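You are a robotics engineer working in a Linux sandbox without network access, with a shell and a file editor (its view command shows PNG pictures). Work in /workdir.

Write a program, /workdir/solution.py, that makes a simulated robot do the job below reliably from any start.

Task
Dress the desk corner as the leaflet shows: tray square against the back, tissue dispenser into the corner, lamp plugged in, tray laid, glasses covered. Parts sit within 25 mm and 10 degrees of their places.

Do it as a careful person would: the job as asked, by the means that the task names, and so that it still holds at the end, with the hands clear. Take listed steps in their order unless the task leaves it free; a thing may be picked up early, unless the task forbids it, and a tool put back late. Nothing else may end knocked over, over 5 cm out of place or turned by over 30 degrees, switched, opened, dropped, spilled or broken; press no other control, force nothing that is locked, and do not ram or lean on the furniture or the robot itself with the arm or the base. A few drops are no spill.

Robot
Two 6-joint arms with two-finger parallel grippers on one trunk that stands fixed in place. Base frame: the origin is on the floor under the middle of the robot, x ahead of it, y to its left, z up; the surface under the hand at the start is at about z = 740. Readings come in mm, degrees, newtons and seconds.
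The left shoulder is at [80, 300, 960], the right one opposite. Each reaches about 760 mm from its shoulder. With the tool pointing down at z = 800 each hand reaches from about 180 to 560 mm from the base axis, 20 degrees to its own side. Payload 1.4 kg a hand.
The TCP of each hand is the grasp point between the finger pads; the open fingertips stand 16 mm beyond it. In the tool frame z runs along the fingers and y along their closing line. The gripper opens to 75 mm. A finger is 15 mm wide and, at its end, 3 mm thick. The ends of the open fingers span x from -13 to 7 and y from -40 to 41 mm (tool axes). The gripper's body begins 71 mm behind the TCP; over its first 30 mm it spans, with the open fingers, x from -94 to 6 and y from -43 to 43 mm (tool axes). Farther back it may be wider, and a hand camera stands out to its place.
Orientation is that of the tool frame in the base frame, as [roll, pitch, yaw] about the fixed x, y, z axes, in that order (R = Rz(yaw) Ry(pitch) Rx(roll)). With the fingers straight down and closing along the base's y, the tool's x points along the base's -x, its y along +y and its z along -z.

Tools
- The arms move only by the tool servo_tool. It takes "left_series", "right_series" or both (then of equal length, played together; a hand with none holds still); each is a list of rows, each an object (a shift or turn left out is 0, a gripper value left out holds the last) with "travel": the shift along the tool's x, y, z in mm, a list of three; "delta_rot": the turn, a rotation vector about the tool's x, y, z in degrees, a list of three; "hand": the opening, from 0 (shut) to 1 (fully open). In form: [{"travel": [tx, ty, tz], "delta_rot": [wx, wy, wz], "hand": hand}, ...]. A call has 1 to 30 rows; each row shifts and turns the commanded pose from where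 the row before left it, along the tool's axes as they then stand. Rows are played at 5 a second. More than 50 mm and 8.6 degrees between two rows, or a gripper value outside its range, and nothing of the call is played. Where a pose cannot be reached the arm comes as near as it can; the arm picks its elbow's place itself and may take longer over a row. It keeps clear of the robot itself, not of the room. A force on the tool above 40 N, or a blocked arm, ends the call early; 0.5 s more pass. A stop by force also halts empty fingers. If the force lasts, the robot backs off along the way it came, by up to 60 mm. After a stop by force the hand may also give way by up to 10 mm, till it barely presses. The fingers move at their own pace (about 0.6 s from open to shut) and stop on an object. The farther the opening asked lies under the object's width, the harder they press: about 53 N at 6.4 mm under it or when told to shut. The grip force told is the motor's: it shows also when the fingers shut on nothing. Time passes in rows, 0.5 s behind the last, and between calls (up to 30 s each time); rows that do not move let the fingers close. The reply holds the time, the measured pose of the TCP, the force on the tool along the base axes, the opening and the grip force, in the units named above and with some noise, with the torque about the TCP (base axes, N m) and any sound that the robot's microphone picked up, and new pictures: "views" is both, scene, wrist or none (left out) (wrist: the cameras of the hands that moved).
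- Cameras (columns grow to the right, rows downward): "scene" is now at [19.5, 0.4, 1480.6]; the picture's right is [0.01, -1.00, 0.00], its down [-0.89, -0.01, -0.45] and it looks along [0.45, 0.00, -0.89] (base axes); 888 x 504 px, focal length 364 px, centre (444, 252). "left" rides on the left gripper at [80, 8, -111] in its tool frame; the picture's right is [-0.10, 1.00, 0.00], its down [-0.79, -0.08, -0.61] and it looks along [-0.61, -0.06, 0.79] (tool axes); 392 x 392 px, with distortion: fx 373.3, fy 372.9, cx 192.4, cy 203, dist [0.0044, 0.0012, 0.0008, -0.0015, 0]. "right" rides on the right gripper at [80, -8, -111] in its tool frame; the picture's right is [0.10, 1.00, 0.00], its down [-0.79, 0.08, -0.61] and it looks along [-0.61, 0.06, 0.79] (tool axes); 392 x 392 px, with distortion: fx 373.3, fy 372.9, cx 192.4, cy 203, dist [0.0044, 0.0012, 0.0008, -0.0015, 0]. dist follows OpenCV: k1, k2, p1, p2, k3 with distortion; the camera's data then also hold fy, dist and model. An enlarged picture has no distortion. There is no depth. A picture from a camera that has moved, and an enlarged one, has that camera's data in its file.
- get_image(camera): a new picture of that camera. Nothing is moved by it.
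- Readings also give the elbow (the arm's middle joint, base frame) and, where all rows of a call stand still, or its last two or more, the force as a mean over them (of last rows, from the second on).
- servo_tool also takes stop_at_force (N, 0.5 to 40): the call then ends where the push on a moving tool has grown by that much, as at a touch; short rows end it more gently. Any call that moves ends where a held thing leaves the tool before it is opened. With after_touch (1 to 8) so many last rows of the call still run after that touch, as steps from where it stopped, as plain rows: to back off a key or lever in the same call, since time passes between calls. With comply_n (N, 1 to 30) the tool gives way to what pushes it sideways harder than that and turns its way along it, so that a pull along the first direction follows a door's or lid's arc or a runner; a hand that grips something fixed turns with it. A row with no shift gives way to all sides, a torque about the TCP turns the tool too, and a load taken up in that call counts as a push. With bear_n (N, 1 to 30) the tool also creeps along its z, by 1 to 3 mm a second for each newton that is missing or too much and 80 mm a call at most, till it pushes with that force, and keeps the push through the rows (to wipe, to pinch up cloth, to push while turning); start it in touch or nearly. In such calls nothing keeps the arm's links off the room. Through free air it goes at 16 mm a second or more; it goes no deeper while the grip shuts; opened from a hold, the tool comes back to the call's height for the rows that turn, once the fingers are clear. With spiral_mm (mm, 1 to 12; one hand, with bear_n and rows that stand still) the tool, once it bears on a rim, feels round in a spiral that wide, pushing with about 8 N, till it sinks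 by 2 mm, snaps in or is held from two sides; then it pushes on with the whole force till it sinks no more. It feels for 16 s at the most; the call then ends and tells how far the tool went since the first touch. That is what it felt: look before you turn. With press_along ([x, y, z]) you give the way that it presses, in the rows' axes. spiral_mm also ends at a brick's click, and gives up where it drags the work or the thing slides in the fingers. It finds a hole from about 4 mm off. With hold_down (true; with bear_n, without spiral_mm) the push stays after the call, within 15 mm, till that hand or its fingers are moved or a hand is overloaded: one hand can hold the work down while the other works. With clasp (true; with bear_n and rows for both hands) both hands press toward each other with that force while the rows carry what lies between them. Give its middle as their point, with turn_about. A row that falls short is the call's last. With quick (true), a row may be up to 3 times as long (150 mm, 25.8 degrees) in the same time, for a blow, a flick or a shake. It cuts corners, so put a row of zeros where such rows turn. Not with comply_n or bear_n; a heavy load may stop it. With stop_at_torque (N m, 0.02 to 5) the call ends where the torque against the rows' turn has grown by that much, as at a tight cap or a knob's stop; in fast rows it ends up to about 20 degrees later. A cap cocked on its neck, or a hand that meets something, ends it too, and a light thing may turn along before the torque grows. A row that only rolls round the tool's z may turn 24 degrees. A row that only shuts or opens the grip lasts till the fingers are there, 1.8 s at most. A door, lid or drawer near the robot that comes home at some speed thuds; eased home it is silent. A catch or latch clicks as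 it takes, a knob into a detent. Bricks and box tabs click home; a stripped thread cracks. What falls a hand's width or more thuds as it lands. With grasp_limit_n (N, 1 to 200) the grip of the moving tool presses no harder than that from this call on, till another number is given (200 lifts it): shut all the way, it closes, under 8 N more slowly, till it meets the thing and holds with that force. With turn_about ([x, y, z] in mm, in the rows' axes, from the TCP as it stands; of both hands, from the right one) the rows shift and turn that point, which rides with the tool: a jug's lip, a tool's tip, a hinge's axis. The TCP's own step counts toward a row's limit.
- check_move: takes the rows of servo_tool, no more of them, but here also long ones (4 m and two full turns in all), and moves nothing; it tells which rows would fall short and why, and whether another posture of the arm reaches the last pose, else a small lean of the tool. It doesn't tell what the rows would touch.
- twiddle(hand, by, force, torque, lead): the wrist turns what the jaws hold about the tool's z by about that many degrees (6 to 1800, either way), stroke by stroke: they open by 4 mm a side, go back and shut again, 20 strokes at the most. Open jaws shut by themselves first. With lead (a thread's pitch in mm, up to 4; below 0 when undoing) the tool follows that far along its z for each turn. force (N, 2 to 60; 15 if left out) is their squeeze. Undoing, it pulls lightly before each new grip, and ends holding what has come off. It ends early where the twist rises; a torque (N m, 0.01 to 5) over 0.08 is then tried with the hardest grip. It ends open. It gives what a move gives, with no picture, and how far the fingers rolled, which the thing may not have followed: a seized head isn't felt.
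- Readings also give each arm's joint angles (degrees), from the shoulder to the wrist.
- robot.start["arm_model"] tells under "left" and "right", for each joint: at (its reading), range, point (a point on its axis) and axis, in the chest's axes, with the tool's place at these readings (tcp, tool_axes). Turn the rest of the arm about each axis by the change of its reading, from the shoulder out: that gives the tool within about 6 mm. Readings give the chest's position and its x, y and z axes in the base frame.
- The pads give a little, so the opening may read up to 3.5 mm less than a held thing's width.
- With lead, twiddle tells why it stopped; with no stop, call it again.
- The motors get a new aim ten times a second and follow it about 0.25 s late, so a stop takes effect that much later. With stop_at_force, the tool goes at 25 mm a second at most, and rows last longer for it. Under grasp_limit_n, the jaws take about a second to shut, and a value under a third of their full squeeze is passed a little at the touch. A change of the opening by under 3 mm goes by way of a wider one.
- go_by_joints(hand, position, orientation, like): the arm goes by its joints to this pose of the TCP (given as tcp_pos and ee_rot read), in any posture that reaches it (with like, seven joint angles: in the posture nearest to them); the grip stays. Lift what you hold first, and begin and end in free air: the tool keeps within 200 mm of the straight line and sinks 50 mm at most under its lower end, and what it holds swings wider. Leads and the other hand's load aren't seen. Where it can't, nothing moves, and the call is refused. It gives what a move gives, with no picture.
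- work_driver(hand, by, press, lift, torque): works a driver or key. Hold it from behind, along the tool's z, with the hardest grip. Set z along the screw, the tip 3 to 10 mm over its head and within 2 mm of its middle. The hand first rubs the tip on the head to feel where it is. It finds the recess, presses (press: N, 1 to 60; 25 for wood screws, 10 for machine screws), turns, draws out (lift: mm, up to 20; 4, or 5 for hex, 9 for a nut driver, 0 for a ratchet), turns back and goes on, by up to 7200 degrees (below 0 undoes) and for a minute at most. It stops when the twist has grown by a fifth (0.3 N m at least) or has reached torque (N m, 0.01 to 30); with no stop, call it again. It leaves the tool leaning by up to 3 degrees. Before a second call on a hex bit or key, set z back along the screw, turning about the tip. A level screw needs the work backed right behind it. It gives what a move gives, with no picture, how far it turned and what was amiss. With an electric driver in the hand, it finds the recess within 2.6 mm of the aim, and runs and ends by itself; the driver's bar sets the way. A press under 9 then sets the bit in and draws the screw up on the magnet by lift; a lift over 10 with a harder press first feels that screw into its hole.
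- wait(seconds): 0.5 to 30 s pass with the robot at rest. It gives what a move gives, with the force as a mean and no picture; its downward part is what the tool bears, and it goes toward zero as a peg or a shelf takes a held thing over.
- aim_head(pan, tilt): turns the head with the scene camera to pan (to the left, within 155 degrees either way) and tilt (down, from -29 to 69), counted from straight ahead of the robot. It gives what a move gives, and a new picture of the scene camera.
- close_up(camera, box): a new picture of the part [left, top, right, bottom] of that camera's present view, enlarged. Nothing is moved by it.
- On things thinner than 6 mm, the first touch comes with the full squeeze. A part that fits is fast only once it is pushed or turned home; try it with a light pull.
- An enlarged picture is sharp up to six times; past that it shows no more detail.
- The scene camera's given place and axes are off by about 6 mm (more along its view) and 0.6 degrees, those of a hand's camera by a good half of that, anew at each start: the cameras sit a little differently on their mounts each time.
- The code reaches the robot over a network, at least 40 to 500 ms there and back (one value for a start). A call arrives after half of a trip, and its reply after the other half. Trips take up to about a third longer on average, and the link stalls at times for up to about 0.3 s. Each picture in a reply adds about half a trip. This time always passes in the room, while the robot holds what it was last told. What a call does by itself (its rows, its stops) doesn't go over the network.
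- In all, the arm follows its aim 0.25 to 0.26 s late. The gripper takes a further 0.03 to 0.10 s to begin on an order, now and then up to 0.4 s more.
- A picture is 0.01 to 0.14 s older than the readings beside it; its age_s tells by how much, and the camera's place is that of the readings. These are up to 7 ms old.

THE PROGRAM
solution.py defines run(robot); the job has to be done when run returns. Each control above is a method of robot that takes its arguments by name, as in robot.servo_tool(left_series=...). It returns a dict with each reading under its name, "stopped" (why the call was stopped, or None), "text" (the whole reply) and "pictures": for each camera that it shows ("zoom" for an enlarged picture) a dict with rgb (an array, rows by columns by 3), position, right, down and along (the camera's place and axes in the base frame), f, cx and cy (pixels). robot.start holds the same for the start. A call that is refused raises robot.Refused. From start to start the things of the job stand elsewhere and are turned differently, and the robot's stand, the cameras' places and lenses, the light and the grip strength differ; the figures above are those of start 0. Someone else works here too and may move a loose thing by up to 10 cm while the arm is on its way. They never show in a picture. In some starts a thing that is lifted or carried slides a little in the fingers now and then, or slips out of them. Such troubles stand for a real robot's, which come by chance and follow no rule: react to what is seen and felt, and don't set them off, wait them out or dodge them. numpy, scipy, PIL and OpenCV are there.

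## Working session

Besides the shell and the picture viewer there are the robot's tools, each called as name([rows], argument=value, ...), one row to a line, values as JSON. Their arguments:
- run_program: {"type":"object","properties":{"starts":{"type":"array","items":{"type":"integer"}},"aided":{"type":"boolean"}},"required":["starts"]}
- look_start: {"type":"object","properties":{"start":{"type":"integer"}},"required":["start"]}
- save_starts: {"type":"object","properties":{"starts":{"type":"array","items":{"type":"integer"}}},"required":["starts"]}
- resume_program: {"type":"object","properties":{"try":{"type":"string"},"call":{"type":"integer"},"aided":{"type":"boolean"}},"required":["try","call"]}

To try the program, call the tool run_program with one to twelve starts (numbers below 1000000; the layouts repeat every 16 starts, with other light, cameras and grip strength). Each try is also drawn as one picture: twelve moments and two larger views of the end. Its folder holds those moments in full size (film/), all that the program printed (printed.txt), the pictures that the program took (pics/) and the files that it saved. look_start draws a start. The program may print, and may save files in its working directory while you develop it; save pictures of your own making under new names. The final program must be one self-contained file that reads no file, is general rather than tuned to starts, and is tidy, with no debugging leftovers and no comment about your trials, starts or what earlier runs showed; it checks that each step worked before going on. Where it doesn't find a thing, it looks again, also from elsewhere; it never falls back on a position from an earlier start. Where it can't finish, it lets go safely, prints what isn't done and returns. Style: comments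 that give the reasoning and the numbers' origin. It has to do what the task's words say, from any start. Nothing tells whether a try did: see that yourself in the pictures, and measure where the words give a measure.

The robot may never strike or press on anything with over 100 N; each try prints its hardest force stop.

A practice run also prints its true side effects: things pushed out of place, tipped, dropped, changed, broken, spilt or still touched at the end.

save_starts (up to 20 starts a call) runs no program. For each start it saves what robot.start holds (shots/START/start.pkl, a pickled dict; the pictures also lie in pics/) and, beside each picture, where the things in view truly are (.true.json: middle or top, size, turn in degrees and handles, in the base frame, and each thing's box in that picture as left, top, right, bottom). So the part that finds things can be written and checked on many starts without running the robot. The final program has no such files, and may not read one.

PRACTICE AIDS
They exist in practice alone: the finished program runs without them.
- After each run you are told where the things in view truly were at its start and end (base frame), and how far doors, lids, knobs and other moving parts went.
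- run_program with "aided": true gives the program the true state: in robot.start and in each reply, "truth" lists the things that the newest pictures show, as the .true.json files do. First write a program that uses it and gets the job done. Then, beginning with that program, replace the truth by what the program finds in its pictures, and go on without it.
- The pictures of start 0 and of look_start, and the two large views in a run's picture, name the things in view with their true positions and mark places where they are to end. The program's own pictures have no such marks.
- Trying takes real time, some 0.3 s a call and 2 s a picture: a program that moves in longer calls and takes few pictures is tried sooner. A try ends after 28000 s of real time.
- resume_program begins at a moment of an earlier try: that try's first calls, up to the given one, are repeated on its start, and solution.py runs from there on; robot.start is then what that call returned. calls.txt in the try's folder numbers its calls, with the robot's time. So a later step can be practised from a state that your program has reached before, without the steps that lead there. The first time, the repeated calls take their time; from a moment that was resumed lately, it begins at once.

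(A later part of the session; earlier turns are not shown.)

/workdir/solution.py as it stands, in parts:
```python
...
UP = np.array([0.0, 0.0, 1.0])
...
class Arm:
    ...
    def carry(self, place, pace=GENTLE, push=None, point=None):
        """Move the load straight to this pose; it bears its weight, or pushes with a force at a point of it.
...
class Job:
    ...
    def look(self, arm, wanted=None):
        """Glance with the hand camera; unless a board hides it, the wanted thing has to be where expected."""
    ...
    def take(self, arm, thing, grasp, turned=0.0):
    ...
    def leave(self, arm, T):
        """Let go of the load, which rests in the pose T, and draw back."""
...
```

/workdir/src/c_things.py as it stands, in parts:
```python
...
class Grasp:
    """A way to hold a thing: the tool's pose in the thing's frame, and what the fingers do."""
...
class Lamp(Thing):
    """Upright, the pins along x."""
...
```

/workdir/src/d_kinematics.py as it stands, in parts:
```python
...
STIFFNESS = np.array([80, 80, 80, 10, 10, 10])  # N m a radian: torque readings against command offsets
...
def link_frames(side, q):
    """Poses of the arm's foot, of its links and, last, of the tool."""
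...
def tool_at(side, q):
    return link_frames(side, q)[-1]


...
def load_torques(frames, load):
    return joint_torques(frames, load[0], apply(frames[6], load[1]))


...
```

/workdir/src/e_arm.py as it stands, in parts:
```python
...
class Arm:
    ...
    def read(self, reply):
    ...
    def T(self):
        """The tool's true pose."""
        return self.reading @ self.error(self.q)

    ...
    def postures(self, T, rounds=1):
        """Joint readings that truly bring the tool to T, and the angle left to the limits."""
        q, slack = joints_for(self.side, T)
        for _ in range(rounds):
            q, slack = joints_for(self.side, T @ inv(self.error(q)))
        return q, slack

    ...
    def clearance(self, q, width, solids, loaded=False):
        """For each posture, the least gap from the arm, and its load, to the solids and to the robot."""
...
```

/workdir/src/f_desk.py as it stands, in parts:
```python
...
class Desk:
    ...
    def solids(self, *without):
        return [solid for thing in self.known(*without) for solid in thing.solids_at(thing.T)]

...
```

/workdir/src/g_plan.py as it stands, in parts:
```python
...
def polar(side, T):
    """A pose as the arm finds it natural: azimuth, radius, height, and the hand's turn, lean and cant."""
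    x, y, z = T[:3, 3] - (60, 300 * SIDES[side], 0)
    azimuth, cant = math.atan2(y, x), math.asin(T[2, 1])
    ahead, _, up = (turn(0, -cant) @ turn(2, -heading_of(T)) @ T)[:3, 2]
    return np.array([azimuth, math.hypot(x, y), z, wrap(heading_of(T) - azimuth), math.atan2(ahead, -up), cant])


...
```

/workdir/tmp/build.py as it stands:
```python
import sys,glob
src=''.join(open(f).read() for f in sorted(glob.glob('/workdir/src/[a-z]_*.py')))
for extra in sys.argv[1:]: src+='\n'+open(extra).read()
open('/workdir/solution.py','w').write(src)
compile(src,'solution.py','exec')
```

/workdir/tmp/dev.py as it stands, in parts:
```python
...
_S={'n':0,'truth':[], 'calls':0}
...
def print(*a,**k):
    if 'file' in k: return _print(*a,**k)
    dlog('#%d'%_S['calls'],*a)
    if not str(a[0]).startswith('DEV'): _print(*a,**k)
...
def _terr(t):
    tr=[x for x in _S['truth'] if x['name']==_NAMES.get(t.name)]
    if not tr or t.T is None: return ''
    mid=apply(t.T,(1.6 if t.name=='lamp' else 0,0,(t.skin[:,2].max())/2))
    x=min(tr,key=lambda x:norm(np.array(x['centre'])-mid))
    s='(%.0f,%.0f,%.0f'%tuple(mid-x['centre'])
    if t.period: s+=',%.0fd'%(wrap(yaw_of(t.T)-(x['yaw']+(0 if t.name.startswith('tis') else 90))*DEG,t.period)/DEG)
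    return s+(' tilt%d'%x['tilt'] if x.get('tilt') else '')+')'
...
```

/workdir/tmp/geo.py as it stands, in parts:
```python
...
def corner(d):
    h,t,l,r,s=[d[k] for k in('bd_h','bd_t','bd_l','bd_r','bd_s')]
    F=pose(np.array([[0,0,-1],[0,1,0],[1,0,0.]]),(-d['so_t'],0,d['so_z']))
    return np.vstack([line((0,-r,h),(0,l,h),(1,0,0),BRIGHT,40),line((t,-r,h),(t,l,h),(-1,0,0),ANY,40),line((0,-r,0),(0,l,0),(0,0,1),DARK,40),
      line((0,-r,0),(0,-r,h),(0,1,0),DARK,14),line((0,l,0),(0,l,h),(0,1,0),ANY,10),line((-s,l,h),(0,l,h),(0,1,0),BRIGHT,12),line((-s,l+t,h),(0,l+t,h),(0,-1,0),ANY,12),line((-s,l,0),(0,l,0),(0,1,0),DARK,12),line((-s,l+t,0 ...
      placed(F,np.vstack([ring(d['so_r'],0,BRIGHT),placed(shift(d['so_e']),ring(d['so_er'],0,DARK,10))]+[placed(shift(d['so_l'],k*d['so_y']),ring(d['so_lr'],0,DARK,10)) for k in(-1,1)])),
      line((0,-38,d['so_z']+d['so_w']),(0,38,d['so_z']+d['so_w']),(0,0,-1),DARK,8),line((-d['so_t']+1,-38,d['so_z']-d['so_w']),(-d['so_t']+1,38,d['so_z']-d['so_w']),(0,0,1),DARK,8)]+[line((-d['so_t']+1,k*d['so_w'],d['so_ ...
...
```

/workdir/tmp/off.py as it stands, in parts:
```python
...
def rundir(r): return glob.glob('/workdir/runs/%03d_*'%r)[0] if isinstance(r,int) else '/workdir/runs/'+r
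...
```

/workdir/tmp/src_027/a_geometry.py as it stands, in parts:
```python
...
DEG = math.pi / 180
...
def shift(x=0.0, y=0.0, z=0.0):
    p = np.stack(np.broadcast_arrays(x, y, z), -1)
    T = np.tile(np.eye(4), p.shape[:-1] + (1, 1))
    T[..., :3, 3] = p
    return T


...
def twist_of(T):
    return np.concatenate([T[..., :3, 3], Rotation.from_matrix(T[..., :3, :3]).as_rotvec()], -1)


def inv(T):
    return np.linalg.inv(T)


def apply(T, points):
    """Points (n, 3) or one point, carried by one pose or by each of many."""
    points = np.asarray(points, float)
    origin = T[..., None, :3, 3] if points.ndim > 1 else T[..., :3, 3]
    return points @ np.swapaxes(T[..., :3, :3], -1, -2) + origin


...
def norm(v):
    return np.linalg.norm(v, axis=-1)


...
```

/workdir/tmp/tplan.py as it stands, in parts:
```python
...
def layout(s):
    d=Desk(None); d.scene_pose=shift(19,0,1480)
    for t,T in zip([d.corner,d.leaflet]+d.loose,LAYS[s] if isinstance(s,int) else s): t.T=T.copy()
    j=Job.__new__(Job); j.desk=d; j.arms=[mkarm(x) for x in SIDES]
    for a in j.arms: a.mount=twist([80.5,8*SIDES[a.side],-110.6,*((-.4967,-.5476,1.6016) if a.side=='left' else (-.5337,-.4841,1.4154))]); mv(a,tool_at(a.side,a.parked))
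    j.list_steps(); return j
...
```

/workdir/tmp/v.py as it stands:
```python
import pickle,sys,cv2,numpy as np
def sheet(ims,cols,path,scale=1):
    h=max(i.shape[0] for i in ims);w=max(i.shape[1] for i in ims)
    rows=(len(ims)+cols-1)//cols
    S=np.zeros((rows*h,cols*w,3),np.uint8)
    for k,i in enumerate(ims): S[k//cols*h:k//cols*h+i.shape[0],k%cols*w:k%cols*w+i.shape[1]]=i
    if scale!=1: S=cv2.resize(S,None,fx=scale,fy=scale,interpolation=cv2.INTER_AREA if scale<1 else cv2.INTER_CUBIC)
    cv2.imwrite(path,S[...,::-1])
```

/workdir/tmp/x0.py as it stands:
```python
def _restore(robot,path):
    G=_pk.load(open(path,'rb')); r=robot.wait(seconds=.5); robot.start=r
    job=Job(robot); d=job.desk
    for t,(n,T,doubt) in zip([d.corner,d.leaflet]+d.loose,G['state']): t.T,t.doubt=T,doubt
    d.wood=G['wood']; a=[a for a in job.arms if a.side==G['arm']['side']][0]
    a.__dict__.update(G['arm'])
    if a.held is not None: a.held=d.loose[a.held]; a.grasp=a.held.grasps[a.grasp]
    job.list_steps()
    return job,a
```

```bash
cd /workdir/runs; for s in 22 23; do grep -B16 -A14 "did not snap" 031_start$s/dev.txt | grep -v "stops so far: 1$" | cut -c1-240; echo; done; grep -h "DEV tips\|snap" 031_start1[6-9]/dev.txt 031_start2[01]/dev.txt 029*/dev.txt| cut -c1-90
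```

```text
#144 g029 r [341. 276. 813.] d [-0.6 -0.5 -0.2] [-0.   0.  -0.2] n39 sh0.86 u0.9 *lam:-0.0/0.9/1.0(-1,-1,0,-0d tilt90) tis:0.4/0.9/0.3(1,-0,-0,-0d)
#147 g030 r [579. -60. 828.] d [-1.7  1.4  2.8] [-0.2  0.   0.2] n40 sh1.00 u3.1 *lam:0.1/1.0/1.0(2,-0,0,0d tilt90) des:1.0/1.0/0.2 tra:-0.0/1.0/0.1(2,0,-0,-0d)
#149 g031 r [606. -60. 830.] d [-0.3  0.9 -1.5] [ 0.  0. -0.] n60 sh0.92 u2.4 *lam:0.1/1.0/1.0(1,0,1,0d tilt90) des:1.0/0.9/0.2 tra:-0.0/1.0/0.1(2,0,-0,-0d)
#151 g032 r [614. -61. 827.] d [-0.1  0.2 -0.5] [0.1 0.  0. ] n62 sh0.89 u1.0 *lam:0.0/1.0/1.0(0,0,1,0d tilt90) des:1.0/0.8/0.2 tra:0.0/1.0/0.1(2,0,-0,-0d)
#155 g033 r [617. -61. 829.] d [ 0.2 -0.7  0.2] [ 0. -0. -0.] n65 sh0.84 u2.0 *lam:-0.1/1.0/1.0(-1,1,1,0d tilt91) des:1.0/0.8/0.3 tra:0.0/1.0/0.1(2,0,-0,-0d)
#156 DEV tips [ 0.4 -0.8 -0.5] 0 (0,0,1,1d tilt91)
#157 DEV tips [3.4 0.1 0.6] 2.5 (0,0,1,-0d tilt92)
#158 DEV tips [5.4 0.8 0.3] 5 (0,1,1,0d tilt91)
#159 DEV tips [8.8 1.3 0.1] 8 (1,1,0,0d tilt92)
#160 DEV tips [10.9  2.2 -0.5] 12 (1,2,-0,0d tilt92)
#161 DEV tips [11.6  2.9 -0.5] 15 (0,3,-0,1d tilt91)
#162 DEV tips [13.   3.  -0.5] 17 (1,3,-0,0d tilt92)
#163 DEV tips [13.3  3.6 -0.5] 19 (1,3,-0,0d tilt91)
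#164 DEV tips [13.4  4.2 -0.8] 21 (1,4,-1,0d tilt91)
#165 REPLY servo_tool stops so far: 1, the hardest at 40 N|stopped in row 2 (right hand): the force on the tool passed its limit at 40 N (the readings are from after the stop); the commanded pose is now the measured one
#165 the right arm stopped: stopped in row 2 (right hand): the force on the tool passed its limit at 40 N (the readings are from after the stop); the commanded pose is now the measured one
#165 the lamp did not snap in
#166 REPLY servo_tool stops so far: 1, the hardest at 40 N
#167 REPLY servo_tool stops so far: 1, the hardest at 40 N
#168 REPLY servo_tool stops so far: 1, the hardest at 40 N
#169 REPLY servo_tool stops so far: 1, the hardest at 40 N
#170 REPLY servo_tool stops so far: 1, the hardest at 40 N
#170 g034 r [552. -59. 881.] d [-0.1 -0.6  1. ] [ 0.1 -0.1 -0. ] n186 sh0.85 u1.4 des:0.5/0.8/0.6 lam:0.6/0.9/0.8(-2,0,1,1d tilt92)
#171 REPLY servo_tool stops so far: 1, the hardest at 40 N
#172 REPLY servo_tool stops so far: 1, the hardest at 40 N
#173 REPLY go_by_joints stops so far: 1, the hardest at 40 N
#177 s035 tra(2,0,-0,-0d) tis(1,-0,-0,-0d) bot(1,-1,1) bot(1,-1,0) lam(0,-0,1,1d tilt92) cov(0,1,1) cov(0,0,1) rem(0,1,0,0d) tum(0,-0,-0) tum(1,-0,0)
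#177 DEV move right bottle 1.2 [596.7  44.9 743.9] True 6
#178 REPLY servo_tool stops so far: 1, the hardest at 40 N
#179 REPLY servo_tool stops so far: 1, the hardest at 40 N
#180 REPLY servo_tool stops so far: 1, the hardest at 40 N

#103 DEV move left lamp 9.3 [586.5 -11.8 793.4] True 12
#107 g019 l [330. 450. 805.] d [ 2.1 -1.3  2.3] [-0.   0.5  0.2] n183 sh0.87 u2.5 tis:0.7/1.0/0.1(0,-2,-0,-0d) lam:0.0/1.0/1.0(-0,-1,-0,0d tilt90) rem:0.4/0.7/0.9(0,0,0,-0d)
#109 g020 l [329. 450. 791.] d [ 0.8  0.4 -0.3] [-0.  0.  0.] n174 sh0.78 u1.5 lam:0.2/0.8/1.0(0,-1,-0,-0d tilt90) rem:-0.2/0.7/0.9(1,0,0,-1d)
#113 DEV took lamp 41.0 [-0.1 -0.  -0.3]
#115 g021 l [331. 450. 813.] d [-0.1 -0.2 -0.1] [ 0.  -0.   0.2] n130 sh0.79 u0.9 *lam:0.2/1.0/1.0(0,-1,0,-0d tilt90) tis:0.9/0.9/0.2(0,-2,-0,-0d) rem:0.4/0.7/0.9(0,1,0,-0d)
#118 g022 l [521. -13. 832.] d [-0.2 -0.3  0.9] [0.  0.1 0.2] n40 sh1.00 u1.0 *lam:0.3/1.0/1.0(-1,-2,1,-0d tilt92) des:1.0/1.0/0.2 tra:1.0/1.0/0.1(0,-2,-0,-0d)
#120 g023 l [551. -12. 832.] d [-0.  -1.6 -0.2] [ 0.1 -0.   0.1] n46 sh0.93 u2.2 *lam:0.3/1.0/1.0(-1,-1,1,0d tilt92) des:0.9/0.9/0.3
#122 g024 l [560. -11. 831.] d [ 0.1 -0.3  1.3] [ 0.1 -0.1  0.1] n55 sh0.98 u2.8 *lam:0.3/1.0/1.0(-0,-1,-1,0d tilt91) des:1.0/1.0/0.3 tra:1.0/0.9/0.1(0,-2,-0,-0d)
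#126 g025 l [562. -10. 832.] d [-0.6  1.4  1.2] [ 0.   0.1 -0.1] n48 sh1.00 u2.5 *lam:0.2/1.0/1.0(-1,-3,-1,-0d tilt90) des:0.9/1.0/0.3
#127 DEV tips [-0.   0.6 -1.7] 0 (1,-1,-1,0d tilt90)
#128 DEV tips [ 3.5  0.9 -0.1] 2.5 (1,-1,-1,0d tilt91)
#129 DEV tips [ 5.9  0.4 -0.5] 5 (1,-1,-2,0d tilt91)
#130 DEV tips [10.   0.2 -0.6] 8 (0,-2,-1,0d tilt91)
#131 DEV tips [11.9 -0.6 -1. ] 12 (-0,-2,-2,-0d tilt91)
#132 REPLY servo_tool stops so far: 1|stopped in row 10 (left hand): the arm was blocked; the commanded pose is now the measured one
#132 the left arm stopped: stopped in row 10 (left hand): the arm was blocked; the commanded pose is now the measured one
#132 the lamp did not snap in
#137 g026 l [495.  -9. 883.] d [-0.2  0.3  1.5] [-0.   0.2  0. ] n186 sh0.93 u1.8 des:0.7/0.9/0.4 tra:1.0/1.0/0.1(0,-2,-0,-0d) lam:0.8/1.0/0.8(-1,-2,0,-0d tilt92)
#144 s027 tra(0,-2,-0,-0d) tis(0,-2,-0,-0d) bot(-1,-2,1) bot(-0,-2,0) lam(-0,-2,0,-2d tilt92) cov(-1,-2,1) cov(-0,-2,1) rem(0,-0,0,-0d) tum(-0,-2,-0) tum(0,-2,-0)
#144 DEV move right bottle 1.2 [546.1  93.3 743.9] True 6

#127 DEV tips [0.9 0.2 0.6] 0 (2,0,1,0d tilt91)
#128 DEV tips [2.8 0.6 1. ] 2.5 (2,1,0,-1d tilt91)
#129 DEV tips [4.8 0.4 0.7] 5 (1,0,1,-1d tilt91)
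#130 DEV tips [7.2 0.1 1.1] 8 (0,0,1,-1d tilt91)
#131 DEV tips [10.3 -0.   0.9] 12 (0,0,1,-0d tilt91)
#132 DEV tips [12.8 -0.   1. ] 15 (-0,0,0,0d tilt91)
#133 REPLY servo_tool heard: snap
#133 DEV tips [15.1 -0.3  0.9] 17 (0,0,0,-0d tilt91)
#134 DEV tips [15.2 -2.   1.1] 0 (0,-2,0,-0d tilt91)
#131 DEV tips [-0.3  1.3 -1. ] 0 (0,0,0,0d tilt91)
#132 DEV tips [ 2.  -0.   1.4] 2.5 (1,-0,1,0d tilt91)
#133 DEV tips [4.3 0.1 0.7] 5 (1,-0,1,0d tilt91)
#134 DEV tips [6.1 0.1 1. ] 8 (1,-0,1,0d tilt91)
#135 DEV tips [10.5  0.2  0.8] 12 (0,0,1,-0d tilt91)
#136 DEV tips [11.6  0.1  0.8] 15 (0,0,0,-0d tilt91)
#137 DEV tips [13.8 -0.   0.8] 17 (-1,0,0,-0d tilt91)
#138 REPLY servo_tool heard: snap
#138 DEV tips [15.4  0.   0.9] 19 (-0,0,0,-0d tilt91)
#139 DEV tips [15.3 -1.6  0.7] 0 (-0,-2,0,-0d tilt91)
#176 DEV tips [ 0.1 -0.4 -0.8] 0 (1,-2,-1,0d tilt89)
#177 DEV tips [3.2 0.7 1.5] 2.5 (1,-2,-0,0d tilt89)
#178 DEV tips [ 6.5  0.4 -0.1] 5 (1,-2,-1,0d tilt90)
#179 DEV tips [10.9  0.4  0.2] 8 (1,-2,-1,0d tilt90)
#180 DEV tips [13.   0.2  0.5] 12 (1,-2,-0,0d tilt90)
#181 DEV tips [15.4 -0.2  0.5] 15 (1,-2,-0,0d tilt89)
#182 REPLY servo_tool heard: snap
#182 DEV tips [17.8 -0.2  0.1] 17 (2,-2,-1,-0d tilt89)
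#183 DEV tips [16.  -1.3 -0.5] 0 (-0,-3,-1,-0d tilt89)
#129 DEV tips [-0.1 -0.5 -0.1] 0 (1,-1,0,0d tilt91)
#130 DEV tips [2.6 0.4 1.1] 2.5 (0,-1,0,0d tilt91)
#131 DEV tips [5.4 0.2 0.5] 5 (1,-2,1,0d tilt91)
#132 DEV tips [9.4 0.  0.8] 8 (0,-2,1,0d tilt92)
#133 DEV tips [10.9 -0.1  0.3] 12 (-0,-2,0,0d tilt91)
#134 DEV tips [11.7 -0.4  0.3] 15 (-0,-2,-0,0d tilt91)
#135 REPLY servo_tool heard: snap
#135 DEV tips [14.8 -0.7  0.3] 17 (-0,-2,-0,1d tilt91)
#136 DEV tips [14.3 -2.3  0.9] 0 (-1,-4,0,-0d tilt91)
#150 DEV tips [ 0.4 -0.4 -1. ] 0 (2,-1,1,0d tilt91)
#151 DEV tips [2.9 0.9 1.5] 2.5 (1,-1,1,0d tilt91)
#152 DEV tips [5.4 1.  0.6] 5 (2,-0,1,0d tilt92)
#153 DEV tips [8.7 1.  1. ] 8 (1,-0,1,0d tilt92)
#154 DEV tips [11.4  1.4  0.7] 12 (2,0,1,0d tilt91)
#155 DEV tips [15.   1.4  0.7] 15 (1,-0,0,0d tilt91)
#156 REPLY servo_tool heard: snap
#156 DEV tips [16.4  1.6  0.6] 17 (2,0,-0,1d tilt91)
#157 DEV tips [15.8 -1.2  0.6] 0 (1,-3,0,0d tilt91)
#209 DEV tips [ 0.5  0.3 -1.5] 0 (2,-1,-1,0d tilt89)
#210 DEV tips [2.9 1.  0.8] 2.5 (1,0,-1,0d tilt90)
#211 DEV tips [ 5.4  1.  -0.1] 5 (2,0,-1,0d tilt90)
#212 DEV tips [ 9.4  1.  -0.3] 8 (1,0,-1,0d tilt90)
#213 DEV tips [11.1  1.4  0. ] 12 (1,1,-1,0d tilt90)
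#214 DEV tips [11.8  1.8 -0.1] 15 (1,1,-1,0d tilt89)
#215 REPLY servo_tool heard: snap
#215 DEV tips [15.4  1.3 -0.1] 17 (1,0,-1,0d tilt90)
#216 DEV tips [15.3 -1.6 -0.2] 0 (1,-2,-1,0d tilt90)
#142 DEV tips [-0.6  0.8 -1. ] 0 (1,-0,0,0d tilt91)
#143 DEV tips [ 2.9 -0.3  1. ] 2.5 (0,-0,0,0d tilt91)
#144 DEV tips [ 4.3 -0.6  0.8] 5 (1,-1,1,0d tilt91)
#145 DEV tips [ 9.2 -1.   0.7] 8 (-0,-1,1,-0d tilt91)
#146 DEV tips [11.2 -1.2  0.3] 12 (1,-1,0,-0d tilt91)
#147 DEV tips [13.3 -1.6 -0. ] 15 (-0,-2,-1,-0d tilt91)
#148 REPLY servo_tool heard: snap
#148 DEV tips [15.3 -1.9 -0.2] 17 (-0,-2,-1,-0d tilt91)
#149 DEV tips [15.7 -1.4  1.1] 0 (0,-1,0,-0d tilt91)
#149 DEV tips [ 0.5  0.1 -0.9] 0 (0,-2,1,1d tilt91)
#150 DEV tips [3.3 1.3 1.7] 2.5 (-0,-1,1,1d tilt91)
#151 DEV tips [6.  1.3 1.1] 5 (1,-1,1,1d tilt91)
#152 DEV tips [10.1  1.4  1.1] 8 (-0,-1,1,0d tilt91)
#153 DEV tips [12.2  1.8  0.9] 12 (1,-0,1,1d tilt91)
#154 DEV tips [13.9  1.9  1. ] 15 (0,-0,0,1d tilt91)
#155 REPLY servo_tool heard: snap|stops so far: 1|stopped in row 6 (left hand): the arm wa
#156 DEV tips [16.   0.1  1.7] 0 (-0,-2,1,1d tilt91)
#231 DEV tips [-1.  -1.  -2.6] 0 (-0,-0,-0,-0d tilt89)
#232 DEV tips [-0.3 -0.1 -2.5] 2.5 (0,1,0,1d tilt89)
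#233 DEV tips [-0.8 -0.8 -2. ] 5 (-0,-1,-1,1d tilt89)
#234 DEV tips [ 3.5 -0.6  1.1] 8 (-1,-1,0,0d tilt90)
#235 DEV tips [4.5 0.2 0.4] 3 (0,0,-0,1d tilt90)
#237 DEV tips [8.9 0.5 0.4] 2.5 (-0,0,-0,0d tilt90)
#238 DEV tips [ 9.5 -0.1  0.2] 5 (0,-0,-1,0d tilt89)
#239 DEV tips [10.4 -0.5  0.1] 8 (0,-1,-1,0d tilt89)
#240 DEV tips [10.9 -1.1  0. ] 12 (-0,-1,-1,1d tilt89)
#241 DEV tips [13.5 -1.5 -0.3] 15 (-1,-2,-1,1d tilt89)
#242 REPLY servo_tool heard: snap
#242 DEV tips [15.1 -2.1 -0.3] 17 (-0,-2,-1,1d tilt89)
#243 DEV tips [15.1 -0.1  0.8] 0 (-0,-0,0,0d tilt89)
```

```bash
cd /workdir/tmp; cat > q.py <<'E'
from off import *
import re
for r in ['031_start16','031_start17','031_start18','031_start19','031_start20','031_start21','031_start22','031_start23','029_start4','029_start9','029_start13']:
    M={m['n']:m for m in pickle.load(open(rundir(r)+'/mov.pkl','rb'))}
    txt=open(rundir(r)+'/dev.txt').read()
    ns=[int(n) for n in re.findall(r'#(\d+) DEV tips \[.*\] (?:12|15|17|19|21|23) ',txt)]
    ns+= [int(n) for n in re.findall(r'#(\d+) the \w+ arm stopped.*(?:blocked|limit)',txt)]
    print(r,M[ns[0]]['side'],'q',(M[ns[0]]['q0']/DEG).round(),'lean %.0f'%(polar(M[ns[0]]['side'],tool_at(M[ns[0]]['side'],M[ns[0]]['q0']))[4]/DEG))
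    for n in ns[-3:]:
        m=M[n]; C=tool_at(m['side'],m['c'][-1]); T=tool_at(m['side'],m['q0']); d=twist_of(inv(T)@C)
        print('   ',n,'rows',len(m['c']),'off mm',(C-T)[:3,3],'%.0f'%norm(d[:3]),'deg %.1f'%(norm(d[3:])/DEG),'joints',(m['c'][-1]-m['q0'])/DEG,' '.join(re.findall(r'#%d REPLY servo_tool (.*)'%n,txt))[:90])
E
python3 q.py
```

```text
031_start16 left q [-46.  36. 105.  -7. -34. -35.] lean 55
    131 rows 7 off mm [53.1  8.5 48.7] 73 deg 14.0 joints [ 3.3 -0.2 -3.1 -8.7 -4.6  0.2] 
    132 rows 6 off mm [63.4 11.7 62.2] 90 deg 18.1 joints [  4.   -0.5  -3.4 -11.3  -5.7  -0.5] 
    133 rows 5 off mm [69.8 14.3 71.1] 101 deg 20.5 joints [  4.3  -0.6  -3.6 -13.2  -6.5  -0.4] heard: snap
031_start17 left q [-36.  25. 125. -21. -28. -23.] lean 56
    136 rows 7 off mm [59.4  1.  71.2] 93 deg 18.5 joints [  2.7  -0.6  -4.4 -12.   -4.3  -0.5] 
    137 rows 6 off mm [65.1  3.4 81.2] 104 deg 21.5 joints [  2.9  -0.7  -4.4 -14.5  -5.4  -0.6] 
    138 rows 6 off mm [69.6  2.8 91.6] 115 deg 23.9 joints [  2.8  -0.7  -4.7 -16.5  -6.2  -0.4] heard: snap
031_start18 left q [-40.  63.  50.  25. -27. -29.] lean 48
    180 rows 9 off mm [62.7 19.5 51.3] 83 deg 15.3 joints [ 3.6  0.6 -4.6 -9.  -4.8 -0.1] 
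    181 rows 7 off mm [75.  25.8 64.9] 102 deg 19.4 joints [  4.3   0.2  -4.3 -12.5  -6.2  -0.2] 
    182 rows 5 off mm [82.2 31.  74.3] 115 deg 21.9 joints [  4.7  -0.3  -3.7 -15.   -7.3   0.4] heard: snap
031_start19 left q [-41.  43.  92.  -3. -31. -29.] lean 55
    133 rows 9 off mm [54.5 11.  53. ] 77 deg 14.2 joints [ 3.2 -0.2 -3.7 -8.7 -4.1  0.1] 
    134 rows 7 off mm [65.  14.8 67.7] 95 deg 18.2 joints [  3.8  -0.5  -4.  -11.5  -5.   -0.3] 
    135 rows 5 off mm [71.4 18.1 76.9] 106 deg 20.8 joints [  4.2  -0.7  -3.7 -14.2  -5.9   0.3] heard: snap
031_start20 left q [-20.  19. 137. -30. -16.  -8.] lean 56
    154 rows 9 off mm [54.3 -3.4 66.5] 86 deg 15.7 joints [  1.4  -0.7  -4.4 -10.4  -1.4   0.3] 
    155 rows 7 off mm [63.7 -3.7 84.3] 106 deg 20.0 joints [  1.5  -0.9  -4.9 -13.9  -2.1   0.1] 
    156 rows 5 off mm [69.4 -2.6 96.3] 119 deg 22.7 joints [  1.6  -1.   -5.1 -16.4  -2.3   0.5] heard: snap
031_start21 left q [-42.  42.  88.   6. -30. -30.] lean 52
    213 rows 6 off mm [56.5 11.7 50.7] 77 deg 14.6 joints [ 3.2 -0.  -3.4 -9.3 -4.7  0.2] 
    214 rows 7 off mm [67.4 15.1 64.1] 94 deg 18.5 joints [  3.9  -0.2  -3.8 -11.9  -5.6  -0.3] 
    215 rows 5 off mm [74.4 17.7 73.9] 106 deg 21.4 joints [  4.2  -0.6  -3.2 -15.2  -6.5   0.2] heard: snap
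031_start22 right q [27. 56. 70.  5. 22. 17.] lean 53
    163 rows 8 off mm [ 76.4 -22.8 105.7] 132 deg 25.0 joints [ -3.7  -1.1  -5.  -17.6   3.9   0.5] 
    164 rows 6 off mm [ 81.8 -26.6 117.8] 146 deg 27.8 joints [ -4.   -1.5  -4.8 -20.2   4.4   0.3] 
    165 rows 7 off mm [ 86.7 -30.7 132.2] 161 deg 30.4 joints [ -4.4  -1.9  -5.  -22.2   4.6   0. ] stops so far: 1, the hardest at 40 N|stopped in row 2 (right hand): the force on the tool 
031_start23 left q [-35.  56.  63.  21. -24. -29.] lean 45
    131 rows 13 off mm [65.4 13.8 58.4] 89 deg 15.9 joints [ 3.3  0.4 -5.3 -9.6 -4.   0.3] 
    132 rows 10 off mm [78.  18.7 74.7] 110 deg 20.8 joints [  3.9  -0.2  -4.9 -13.6  -5.4  -0.3] stops so far: 1|stopped in row 10 (left hand): the arm was blocked; the commanded pose is 
029_start4 left q [-20.  19. 136. -29. -15.  -7.] lean 55
    153 rows 8 off mm [54.9 -3.7 66.8] 87 deg 16.1 joints [  1.4  -0.6  -4.2 -11.1  -1.3   0. ] 
    154 rows 7 off mm [64.5 -3.8 84.6] 106 deg 20.3 joints [  1.5  -0.8  -4.8 -14.4  -2.   -0.2] 
    155 rows 6 off mm [70.3 -3.2 96.7] 120 deg 23.0 joints [  1.6  -0.9  -5.1 -16.6  -2.2  -0.1] heard: snap|stops so far: 1|stopped in row 6 (left hand): the arm was blocked; the command
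029_start9 left q [-31.  31. 110.   1. -21. -22.] lean 43
    240 rows 7 off mm [67.1 -2.9 61. ] 91 deg 17.8 joints [  2.2  -0.7  -3.5 -12.9  -4.    0.4] 
    241 rows 6 off mm [80.3 -1.  78.5] 112 deg 22.4 joints [  2.6  -0.9  -4.2 -16.1  -5.7   0.3] 
    242 rows 6 off mm [88.4  0.7 91.1] 127 deg 25.3 joints [  2.8  -1.1  -4.8 -17.9  -6.6   0.3] heard: snap
029_start13 left q [-33.  29. 120. -16. -25. -22.] lean 52
    146 rows 9 off mm [57.  -1.2 60.5] 83 deg 15.9 joints [  2.3  -0.6  -4.  -10.1  -3.5  -0.2] 
    147 rows 7 off mm [67.8  0.  77.3] 103 deg 20.0 joints [  2.8  -1.   -4.5 -13.3  -4.2  -0.2] 
    148 rows 6 off mm [74.4  1.7 88.7] 116 deg 22.7 joints [  2.9  -1.2  -4.7 -15.7  -5.1   0.2] heard: snap
```

```bash
cd /workdir/tmp; cat > q.py <<'E'
from tplan import *
for s in (0,1,2,3,4,6,7,8,14):
    j=layout(s); d=j.desk; d.tray.T=j.steps[0].home; d.dispenser.T=j.steps[1].home; home=j.steps[2].home; d.lamp.T=home@shift(-5)
    out=[]
    for a in j.arms:
        for z,lean in((32,52),(32,64),(32,70),(40,70),(40,75)):
            g=Grasp((0,0,z),0,lean,42,62); q,sl=a.postures((d.lamp.T@g.T)[None],2); gap=a.clearance(q,62,d.solids(d.lamp))[0]
            w=load_torques(link_frames(a.side,q[0]),(-20*home[:3,0],apply(inv(g.T),Lamp.TIPS)))/STIFFNESS
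            out.append('%s%d/%d s%.0f g%.0f w%.0f'%(a.side[0],z,lean,sl[0]/DEG,gap,norm((tool_at(a.side,q[0]-w)-tool_at(a.side,q[0]))[:3,3])) if sl[0]>-.1 else '-')
    print(s,d.corner.T[:2,3].round(),' | '.join(out))
E
python3 q.py; cd ../runs; grep -B7 -A3 "fingers met" 031_start18/dev.txt | cut -c1-220; grep -B5 -A3 "held thing left" 031_start18/dev.txt | cut -c1-220; echo; grep -B4 -A12 "not where" 031_start20/dev.txt | cut -c1-220;  grep -B5 -A4 "no clear" 031_start20/dev.txt | cut -c1-220; echo; grep -B5 -A4 "not caught" 031_start21/dev.txt | cut -c1-220
```

```text
0 [511. -10.] l32/52 s53 g10 w115 | l32/64 s47 g12 w94 | l32/70 s43 g12 w83 | l40/70 s43 g12 w85 | l40/75 s41 g12 w76 | r32/52 s56 g10 w116 | r32/64 s48 g12 w95 | r32/70 s45 g12 w83 | r40/70 s45 g12 w86 | r40/75 s38 g12 w76
1 [510.  90.] l32/52 s55 g10 w125 | l32/64 s45 g12 w102 | l32/70 s36 g12 w90 | l40/70 s37 g12 w93 | l40/75 s26 g12 w82 | r32/52 s37 g10 w115 | r32/64 s41 g12 w96 | r32/70 s38 g12 w87 | r40/70 s38 g12 w89 | r40/75 s35 g12 w81
2 [609. -63.] l32/52 s22 g10 w124 | l32/64 s34 g12 w107 | l32/70 s38 g12 w97 | l40/70 s38 g12 w100 | l40/75 s41 g12 w92 | r32/52 s46 g10 w131 | r32/64 s55 g12 w111 | r32/70 s48 g12 w99 | r40/70 s50 g12 w102 | r40/75 s39 g12 w92
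3 [560. -12.] l32/52 s45 g10 w121 | l32/64 s50 g12 w101 | l32/70 s47 g12 w90 | l40/70 s47 g12 w93 | l40/75 s44 g12 w84 | r32/52 s49 g10 w123 | r32/64 s52 g12 w102 | r32/70 s49 g12 w91 | r40/70 s49 g12 w94 | r40/75 s41 g12 w84
4 [510. 188.] l32/52 s42 g10 w140 | l32/64 s32 g12 w117 | l32/70 s24 g12 w103 | l40/70 s26 g12 w107 | l40/75 s14 g12 w94 | - | r32/64 s17 g12 w109 | r32/70 s23 g12 w101 | r40/70 s22 g12 w103 | r40/75 s26 g12 w96
6 [660. -61.] - | l32/64 s22 g12 w111 | l32/70 s27 g12 w102 | l40/70 s27 g12 w104 | l40/75 s30 g12 w96 | r32/52 s34 g10 w132 | r32/64 s44 g12 w114 | r32/70 s48 g12 w103 | r40/70 s48 g12 w106 | r40/75 s46 g12 w96
7 [610. -10.] l32/52 s34 g10 w126 | l32/64 s44 g12 w107 | l32/70 s48 g12 w96 | l40/70 s48 g12 w99 | l40/75 s49 g12 w90 | r32/52 s38 g10 w127 | r32/64 s48 g12 w108 | r32/70 s51 g12 w97 | r40/70 s51 g12 w100 | r40/75 s46 g12 w90
8 [559.  36.] l32/52 s53 g10 w124 | l32/64 s54 g12 w103 | l32/70 s47 g12 w92 | l40/70 s48 g12 w95 | l40/75 s37 g12 w85 | r32/52 s40 g10 w120 | r32/64 s48 g12 w101 | r32/70 s45 g12 w90 | r40/70 s45 g12 w93 | r40/75 s43 g12 w84
14 [510. -60.] l32/52 s44 g10 w114 | l32/64 s43 g12 w94 | l32/70 s39 g12 w84 | l40/70 s39 g12 w86 | l40/75 s37 g12 w78 | r32/52 s59 g10 w121 | r32/64 s50 g12 w99 | r32/70 s40 g12 w86 | r40/70 s42 g12 w89 | r40/75 s30 g12 w79
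#86 g017 l [338. 365. 825.] d [ 0.5 -0.5  0.4] [ 0.1  0.1 -0.1] n104 sh0.87 u1.0 *lam:0.3/0.8/1.0(-1,-0,0,-1d tilt90) rem:0.4/0.9/0.9(-1,-1,0,-0d)
#90 DEV put lamp [ 1.3  0.3  0.9  0.  -0.4  0.3]
#94 g018 l [337. 366. 833.] d [ 0.1 -0.   0.2] [ 0.  0. -0.] n153 sh0.91 u0.3 lam:0.9/1.0/1.0(-0,-1,0,-1d tilt90) rem:0.9/0.9/0.9(-0,-1,0,-0d)
#100 s019 tra(-1,-2,-0,-0d) tis(-0,-2,0,0d) bot(0,-3,0) bot(-0,-2,0) lam(-0,-2,0,0d tilt90) cov(-1,-3,1) cov(-0,-3,1) rem(-1,-1,0,0d) tum(-0,-3,-0) tum(0,-2,0)
#100 DEV move left tissue dispenser 3.6 [495.5 273.7 739.9] True 8
#104 g020 l [382. 234. 900.] d [-0.5 -1.  -0.7] [ 0.  -0.2 -0. ] n92 sh0.74 u1.4 tra:1.0/0.3/0.2X(-1,-2,-0,-0d) tis:1.0/1.0/0.5(-1,-1,0,0d)
#106 g021 l [399. 234. 852.] d [-0.3 -0.3 -0.3] [-0.1 -0.   0. ] n78 sh0.77 u0.7 tra:0.9/0.3/0.2X(-1,-2,-0,-0d) tis:1.0/1.0/0.5(-1,-1,-0,0d)
#110 the fingers met something on the way to the tissue dispenser
#120 s022 tra(-1,-2,-0,-0d) tis(-1,-2,0,-0d) bot(0,-3,0) bot(-0,-2,0) lam(-0,-2,-0,0d tilt90) cov(-1,-3,1) cov(-0,-3,1) rem(-1,-1,0,0d) tum(0,-3,-0) tum(0,-2,0)
#120 DEV move left tissue dispenser 3.6 [495.5 273.7 739.9] True 9
#124 g023 l [311. 270. 892.] d [-0.4 -0.3  0. ] [-0.2 -0.1 -0.2] n170 sh0.85 u1.1 tra:1.0/0.4/0.2X(-1,-2,-0,-0d) tis:1.0/1.0/0.6(-1,-2,0,-0d) lam:1.0/1.0/0.7(-0,-2,-0,-0d tilt90)
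#250 s049 tra(-1,-2,-0,-0d) tis(-0,-2,-0,-0d) bot(0,-3,0) bot(-0,-2,0) lam(1,-3,-1,1d tilt90) cov(-1,-3,1) cov(-0,-3,1) rem(-1,-1,1,0d) tum(0,-3,-0) tum(0,-2,0)
#250 DEV move left remote 1.8 [460.8 -62.3 743.9] True 20
#253 g050 l [361. 478. 836.] d [ 1.1 -0.6 -1.6] [-0.1  0.1  0. ] n92 sh0.99 u1.9 rem:1.0/1.0/1.0(0,-1,0,0d)
#255 g051 l [389. 494. 796.] d [ 0.1 -0.1 -0.5] [ 0.   0.1 -0. ] n88 sh0.93 u0.8 rem:1.0/0.9/0.9(0,-1,0,0d)
#260 DEV took remote 41.4 [ 0.  -1.  -0.9]
#261 REPLY servo_tool stopped in row 7 (left hand): the held thing left the tool; the commanded pose is now the measured one
#261 the left arm stopped: stopped in row 7 (left hand): the held thing left the tool; the commanded pose is now the measured one
#270 s052 tra(-1,-2,-0,-0d) tis(-0,-2,-0,-0d) bot(0,-3,0) bot(-0,-2,0) lam(1,-3,-1,1d tilt90) cov(-1,-3,1) cov(-0,-3,1) rem(-1,-1,0,-0d) tum(0,-3,-0) tum(0,-2,0)
#270 DEV move left remote 2.2 [460.8 -62.3 743.9] True 25
#273 g053 l [345. 482. 825.] d [-0.  -0.2 -1.2] [ 0.   0.2 -0. ] n97 sh0.91 u1.5 rem:1.0/0.9/1.0(-0,-1,0,-0d)

#77 s015 tra(2,-2,-0,0d) tis(0,-1,0,0d) bot(-0,-3,1) bot(1,-3,0) lam(0,-2,-0,-1d tilt90) cov(1,-2,0) cov(1,-3,1) rem- tum(1,-2,0) tum(2,-2,-0)
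#77 DEV move left tissue dispenser 3.9 [396.4 524.6 740. ] True 8
#81 g016 l [242. 510. 898.] d [ 0.  -0.3  1. ] [ 0.2 -0.4 -0.1] n74 sh0.78 u1.2 tra:0.8/0.2/0.2X(2,-2,-0,0d) tis:1.0/1.0/0.4(0,-1,0,0d)
#83 g017 l [258. 508. 850.] d [ 0.1 -0.  -0. ] [ 0. -0.  0.] n66 sh0.09 u0.6 tis:0.0/0.1/0.4X(-36,77,0,-1d)
#83 the tissue dispenser is not where it was
#93 s018 tra(1,-1,-0,0d) tis(-0,-1,0,0d) bot(-0,-3,1) bot(1,-3,0) lam(0,-2,-0,-1d tilt90) cov(1,-2,0) cov(1,-3,1) rem- tum(1,-2,0) tum(2,-2,-0)
#93 DEV move left tissue dispenser 3.8 [396.4 524.6 740. ] True 9
#97 g019 l [259. 434. 892.] d [-0.4 -0.3  0.7] [-0.   0.1 -0.1] n152 sh0.90 u1.0 des:1.0/0.9/0.3 tra:0.7/0.5/0.2X(1,-1,-0,0d) tis:1.0/1.0/0.5(0,-1,0,0d)
#99 g020 l [283. 430. 849.] d [-0.2 -0.3  0.1] [ 0.  -0.  -0.1] n91 sh0.92 u0.7 des:0.2/0.9/0.1 tra:0.6/0.7/0.1X(1,-1,-0,0d) tis:1.0/1.0/0.5(0,-2,0,0d)
#104 DEV took tissue dispenser 28.8 [-0.6  1.   1.2]
#106 g021 l [310. 427. 842.] d [-0.7  0.6 -0.4] [-0.1 -0.1 -0.2]  *tis:1.0/1.0/0.3(1,-2,0,-0d tilt1)
#108 g022 l [384. 508. 840.] d [-0.6  0.4 -0.3] [ 0.1  0.  -0.1]  *tis:0.9/1.0/0.3(1,-2,0,0d)
#114 DEV put tissue dispenser [-0.4  1.2  0.6 -0.1  0.1 -0.4]
#120 g023 l [361. 523. 901.] d [ 0.2 -1.2 -0.7] [-0.1 -0.1  0.1] n66 sh0.88 u1.3 tis:0.7/0.9/0.4(-0,-2,-0,-0d)
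#127 s024 tra(1,-1,-0,0d) tis(0,-1,-0,0d) bot(-0,-3,1) bot(1,-3,0) lam(0,-2,-0,-1d tilt90) cov(1,-2,0) cov(1,-3,1) rem- tum(1,-2,0) tum(2,-2,-0)
#127 DEV move left lamp 7.7 [487.6 188.8 793.5] True 13
#131 g025 l [255. 693. 827.] d [ 0.1 -0.2  1.3] [0.  0.1 0. ] n106 sh0.88 u0.9 tis:0.6/0.9/0.1(0,-1,-0,0d) lam:0.8/0.9/1.0(-0,-2,-0,-1d tilt90)
#225 DEV move left remote 27.3 [330.1 708.5 740. ] False 441
#229 g046 l [593. 315. 806.] d [-0.2 -0.3 -1. ] [ 0.1 -0.  -0. ] n28 sh0.86 u1.0 rem:1.0/0.9/0.2(-0,-1,0,1d)
#231 g047 l [593. 314. 784.] d [-0.3 -0.1 -1. ] [0.1 0.1 0. ] n35 sh0.91 u1.3 rem:1.0/0.9/0.3(1,-3,0,0d)
#234 DEV took remote 41.4 [ 0.6 -0.7  0.2]
#236 g048 l [596. 311. 795.] d [ 0.  -0.1 -0. ] [-0. -0.  0.]  *rem:1.0/1.0/0.5(1,-4,1,0d)
#236 no clear way for the left arm
#242 g049 l [348. 782. 789.] d [-0.1  0.   0. ] [-0.  -0.  -0.1]  *rem:1.0/1.0/0.5(-0,-1,-0,0d tilt1)
#248 DEV put remote [ 2.2  0.2  0.9 -0.1 -0.5  0.1]
#252 g050 l [334. 724. 836.] d [-0.   0.1 -0.3] [ 0.   0.2 -0. ] n51 sh1.00 u0.7 rem:1.0/1.0/0.6(1,-2,0,0d)
#258 s051 tra(1,-1,-0,0d) tis(0,-1,-0,-0d) bot(1,-1,1) bot(1,-1,1) lam(1,-1,-0,-1d tilt91) cov(1,-2,0) cov(1,-3,1) rem(0,-2,0,-1d) tum(1,-2,0) tum(2,-2,-0)

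#79 s018 tra(3,-1,-0,0d) tis(0,-0,0,-0d) bot(1,-1,0) bot(2,-3,0) lam(1,-0,-0,0d tilt90) cov(1,-1,0) cov(0,-2,1) rem(1,-0,0,-0d) tum(1,-1,0) tum(2,-2,0)
#79 DEV slide left 31 128 [-129.    -1.    24.5]
#83 g019 l [250. -25. 857.] d [ 1.3 -0.2  2. ] [-0.2  0.6 -0.2] n52 sh0.74 u2.1 tra:1.0/1.0/0.2(3,-1,-0,0d) cov:0.7/0.5/0.3X(1,-1,0)
#85 g020 l [255. -41. 810.] d [0. 0. 0.] [-0.  0.  0.] n19 sh0.67 u0.8 tra:-0.2/0.7/0.2X(43,16,-0,0d)
#90 DEV took tray 0.0 [0.5 0.  0.7]
#90 the tray was not caught
#100 s021 tra(1,-1,-0,-0d) tis(0,-0,0,-0d) bot(1,-1,0) bot(2,-3,0) lam(1,-0,-0,0d tilt90) cov(1,-1,0) cov(0,-2,1) rem(1,-0,0,-0d) tum(1,-1,-0) tum(2,-2,0)
#100 DEV slide right 31 203 [ -48.9 -159.5   23.6]
#104 g022 r [ 336. -205.  807.] d [ 1.6 -1.1  0.8] [-0.1  0.3  0.2] n109 sh0.99 u1.6 tra:0.9/1.0/0.3(1,-1,-0,-0d) bot:0.8/1.0/0.3(1,-1,0) cov:1.0/1.0/0.2(1,-1,0)
#106 g023 r [ 339. -203.  785.] d [ 0.8 -0.2 -0.1] [-0.1  0.  -0. ] n86 sh0.98 u1.3 tra:1.0/1.0/0.3(1,-1,-0,-0d) bot:1.0/1.0/0.2(1,-1,0) cov:1.0/1.0/0.3(1,-1,0)
```

```bash
cd /workdir; sed -n 128,134p runs/031_start23/calls.txt | cut -c1-200; cat > tmp/x7.py <<'E'
def _run(robot):
    import glob
    st=robot.start
    s,g=(23,25) if st['left_tcp_pos'][0]>400 else (22,33)
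    job,arm=_restore(robot,'/workdir/runs/031_start%d/g%03d.pkl'%(s,g))
    arm.read(robot.start); M=[m for m in _pk.load(open('/workdir/runs/031_start%d/mov.pkl'%s,'rb')) if m['n']=={23:131,22:160}[s]][0]
    arm.aim=tool_at(arm.side,M['c'][-1]); d=job.desk; lamp=d.lamp; home=job.steps[2].home
    arm.load=(-(12*home[:3,0]+.5*UP),apply(arm.hold,Lamp.TIPS))
    def at(x): return home@shift(x-Lamp.PINS)
    def tips(): return apply(inv(at(0))@lamp.T,Lamp.TIPS)-Lamp.TIPS
    def log(f): r=_S['reply']; print(f,tips(),_terr(lamp),r[arm.side+'_wrist_force'],r[arm.side+'_wrist_torque'],'snap' in arm.told,norm((arm.aim-arm.reading)[:3,3]).round())
    def press(f,x): arm.carry(at(x),1.5,f*home[:3,0]+.5*UP,Lamp.TIPS); log(f)
    log(12); press(0,tips()[0])
    job.leave(arm,at(tips()[0])); print(_terr(lamp),tips())
    g=Grasp((0,0,33),0,72,42,62); lamp.grasps=lamp.grasps+[g]
    job.take(arm,lamp,g); job.look(arm); log(0)
    for f in (6,10,12,14,16,18,20,22):
        press(f,min(tips()[0]+1,16))
        if 'snap' in arm.told: break
    press(0,tips()[0]); job.leave(arm,home); print(_terr(lamp))
E
python3 tmp/build.py tmp/dev.py tmp/x0.py tmp/x7.py; grep -n "def _run" solution.py
```

```text
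128 253.1 s servo_tool
129 255.3 s servo_tool
130 257.9 s servo_tool
131 261.1 s servo_tool
132 264.2 s servo_tool
133 266.5 s servo_tool
134 268.5 s servo_tool
2057:def _run(robot):
```

resume_program(try="031_start23", call=131, aided=true)

```text
start 23: the program ran to its end; ended at 305 s after 28 calls; force stops 0; side effects: none; picture: runs/032_start23/film.png
truly, at the start (base frame, mm): guest tray middle [461.0, -4.0, 749.0], turned -86.0 degrees; tissue dispenser middle [410.0, 266.0, 769.0], turned -6.0 degrees; mini water bottle middle [422.0, -263.0, 808.0], turned -46.0 degrees; small tumbler middle [572.0, -278.0, 781.0], turned -147.0 degrees; glass cover middle [320.0, -305.0, 748.0], turned -116.0 degrees; mini water bottle middle [450.0, -479.0, 808.0], turned -89.0 degrees; small tumbler middle [464.0, -402.0, 781.0], turned -76.0 degrees; glass cover middle [315.0, -436.0, 748.0], turned 176.0 degrees; television handset middle [456.0, 549.0, 749.0], turned -76.0 degrees; plug-in lamp middle [337.0, 451.0, 771.0], turned -90.0 degrees
truly, at the end (base frame, mm): guest tray middle [476.0, -10.0, 749.0], turned -90.0 degrees; tissue dispenser middle [495.0, 326.0, 769.0], turned 0.0 degrees; mini water bottle middle [422.0, -263.0, 808.0], turned -46.0 degrees; small tumbler middle [572.0, -278.0, 781.0], turned -147.0 degrees; glass cover middle [320.0, -305.0, 748.0], turned -116.0 degrees; mini water bottle middle [450.0, -479.0, 808.0], turned -89.0 degrees; small tumbler middle [464.0, -402.0, 781.0], turned -76.0 degrees; glass cover middle [315.0, -436.0, 748.0], turned 176.0 degrees; television handset middle [456.0, 549.0, 749.0], turned -76.0 degrees; plug-in lamp middle [588.0, -10.0, 825.0], turned -91.0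 degrees
12 [15.7  3.3  1.7] (4,1,1,0d tilt91) [-15.2, 1.4, -0.4] [0.08, -0.02, 0.06] False 85.0
0 [11.9  0.7 -0.7] (0,-1,-1,0d tilt90) [-5.5, 3.1, 0.1] [-0.13, -0.16, 0.04] False 6.0
(-1,-2,-1,-0d tilt90) [11.2 -0.3  0.1]
0 [12.5  0.2  0.3] (1,-1,-0,1d tilt89) [-2.0, 1.7, 0.9] [-0.17, -0.08, -0.11] False 4.0
6 [12.6  0.4  0.1] (1,-1,-0,0d tilt90) [-7.5, 0.8, 2.1] [0.03, 0.16, 0.0] False 33.0
10 [12.5 -0.3  0.1] (1,-2,-1,-0d tilt90) [-12.6, 1.3, 2.1] [-0.07, 0.06, -0.02] False 51.0
12 [12.3 -0.6  0.2] (0,-2,-0,0d tilt90) [-14.7, 1.6, 1.2] [0.01, 0.02, 0.01] False 61.0
14 [12.3 -0.8  0.1] (0,-3,-1,-0d tilt90) [-16.8, 0.8, 0.8] [-0.03, 0.07, 0.05] False 71.0
16 [13.1 -1.2  0.6] (0,-3,-0,-0d tilt90) [-14.4, -1.7, -0.9] [0.17, 0.15, 0.1] False 81.0
18 [15.4 -2.   0.6] (-1,-3,-0,0d tilt90) [-15.7, 0.6, -0.7] [0.27, 0.12, 0.08] True 89.0
0 [15.1 -2.1  0.7] (-1,-4,0,0d tilt90) [-2.1, 1.9, -0.9] [0.01, -0.02, -0.12] False 5.0
(-2,-2,-0,0d tilt90)
calls 28 cpu 1
```

resume_program(try="031_start22", call=160, aided=true)

```text
start 22: the program ran to its end; ended at 392 s after 26 calls; force stops 0; side effects: none; picture: runs/033_start22/film.png
truly, at the start (base frame, mm): guest tray middle [491.0, -58.0, 749.0], turned -104.0 degrees; tissue dispenser middle [500.0, 226.0, 769.0], turned -11.0 degrees; mini water bottle middle [532.0, -463.0, 808.0], turned 178.0 degrees; small tumbler middle [525.0, -297.0, 781.0], turned -76.0 degrees; glass cover middle [395.0, -378.0, 748.0], turned -109.0 degrees; mini water bottle middle [623.0, -414.0, 808.0], turned 161.0 degrees; small tumbler middle [514.0, -386.0, 781.0], turned -178.0 degrees; glass cover middle [512.0, -546.0, 748.0], turned 72.0 degrees; television handset middle [521.0, 469.0, 749.0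], turned 127.0 degrees; plug-in lamp middle [383.0, 421.0, 771.0], turned -100.0 degrees
truly, at the end (base frame, mm): guest tray middle [526.0, -62.0, 749.0], turned -90.0 degrees; tissue dispenser middle [546.0, 276.0, 769.0], turned 0.0 degrees; mini water bottle middle [532.0, -463.0, 808.0], turned 178.0 degrees; mini water bottle middle [623.0, -414.0, 808.0], turned 161.0 degrees; television handset middle [521.0, 469.0, 749.0], turned 127.0 degrees; plug-in lamp middle [638.0, -60.0, 825.0], turned -89.0 degrees
12 [14.1 -1.6  2.8] (4,-2,3,-0d tilt92) [-15.4, -0.9, -0.1] [-0.07, 0.07, 0.01] False 83.0
0 [11.3  0.4  0.7] (1,0,0,0d tilt90) [-7.6, -3.9, 1.1] [0.08, -0.06, 0.04] False 5.0
(-0,0,-0,-0d tilt90) [10.   0.1  0.1]
0 [11.5  0.2  0.6] (1,1,0,-0d tilt90) [-1.4, -0.6, 0.0] [0.11, -0.14, 0.07] False 7.0
6 [11.2  0.8 -0.4] (1,1,-1,0d tilt90) [-10.4, -2.0, 0.9] [0.1, -0.04, 0.12] False 34.0
10 [11.3  1.2 -0.6] (1,1,-1,0d tilt90) [-11.1, 0.7, -0.1] [0.01, 0.07, -0.05] False 58.0
12 [11.6  1.4 -0.9] (0,1,-1,0d tilt91) [-14.5, -1.8, 1.2] [0.13, 0.07, 0.0] False 69.0
14 [12.1  1.9 -0.5] (1,2,-1,0d tilt91) [-18.0, -1.4, -1.2] [0.1, -0.04, -0.05] False 82.0
16 [14.   2.3 -0.5] (1,2,-1,-0d tilt91) [-14.0, 1.7, -1.5] [-0.12, 0.13, -0.05] False 93.0
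18 [15.5  2.7 -1. ] (0,3,-2,-0d tilt90) [-19.4, 0.2, 0.5] [0.0, 0.17, 0.0] True 102.0
0 [14.9  2.6  0.7] (-0,2,0,-0d tilt90) [1.6, -1.0, -0.9] [0.0, 0.03, 0.07] False 9.0
(-2,0,-0,0d tilt90)
calls 26 cpu 2
```

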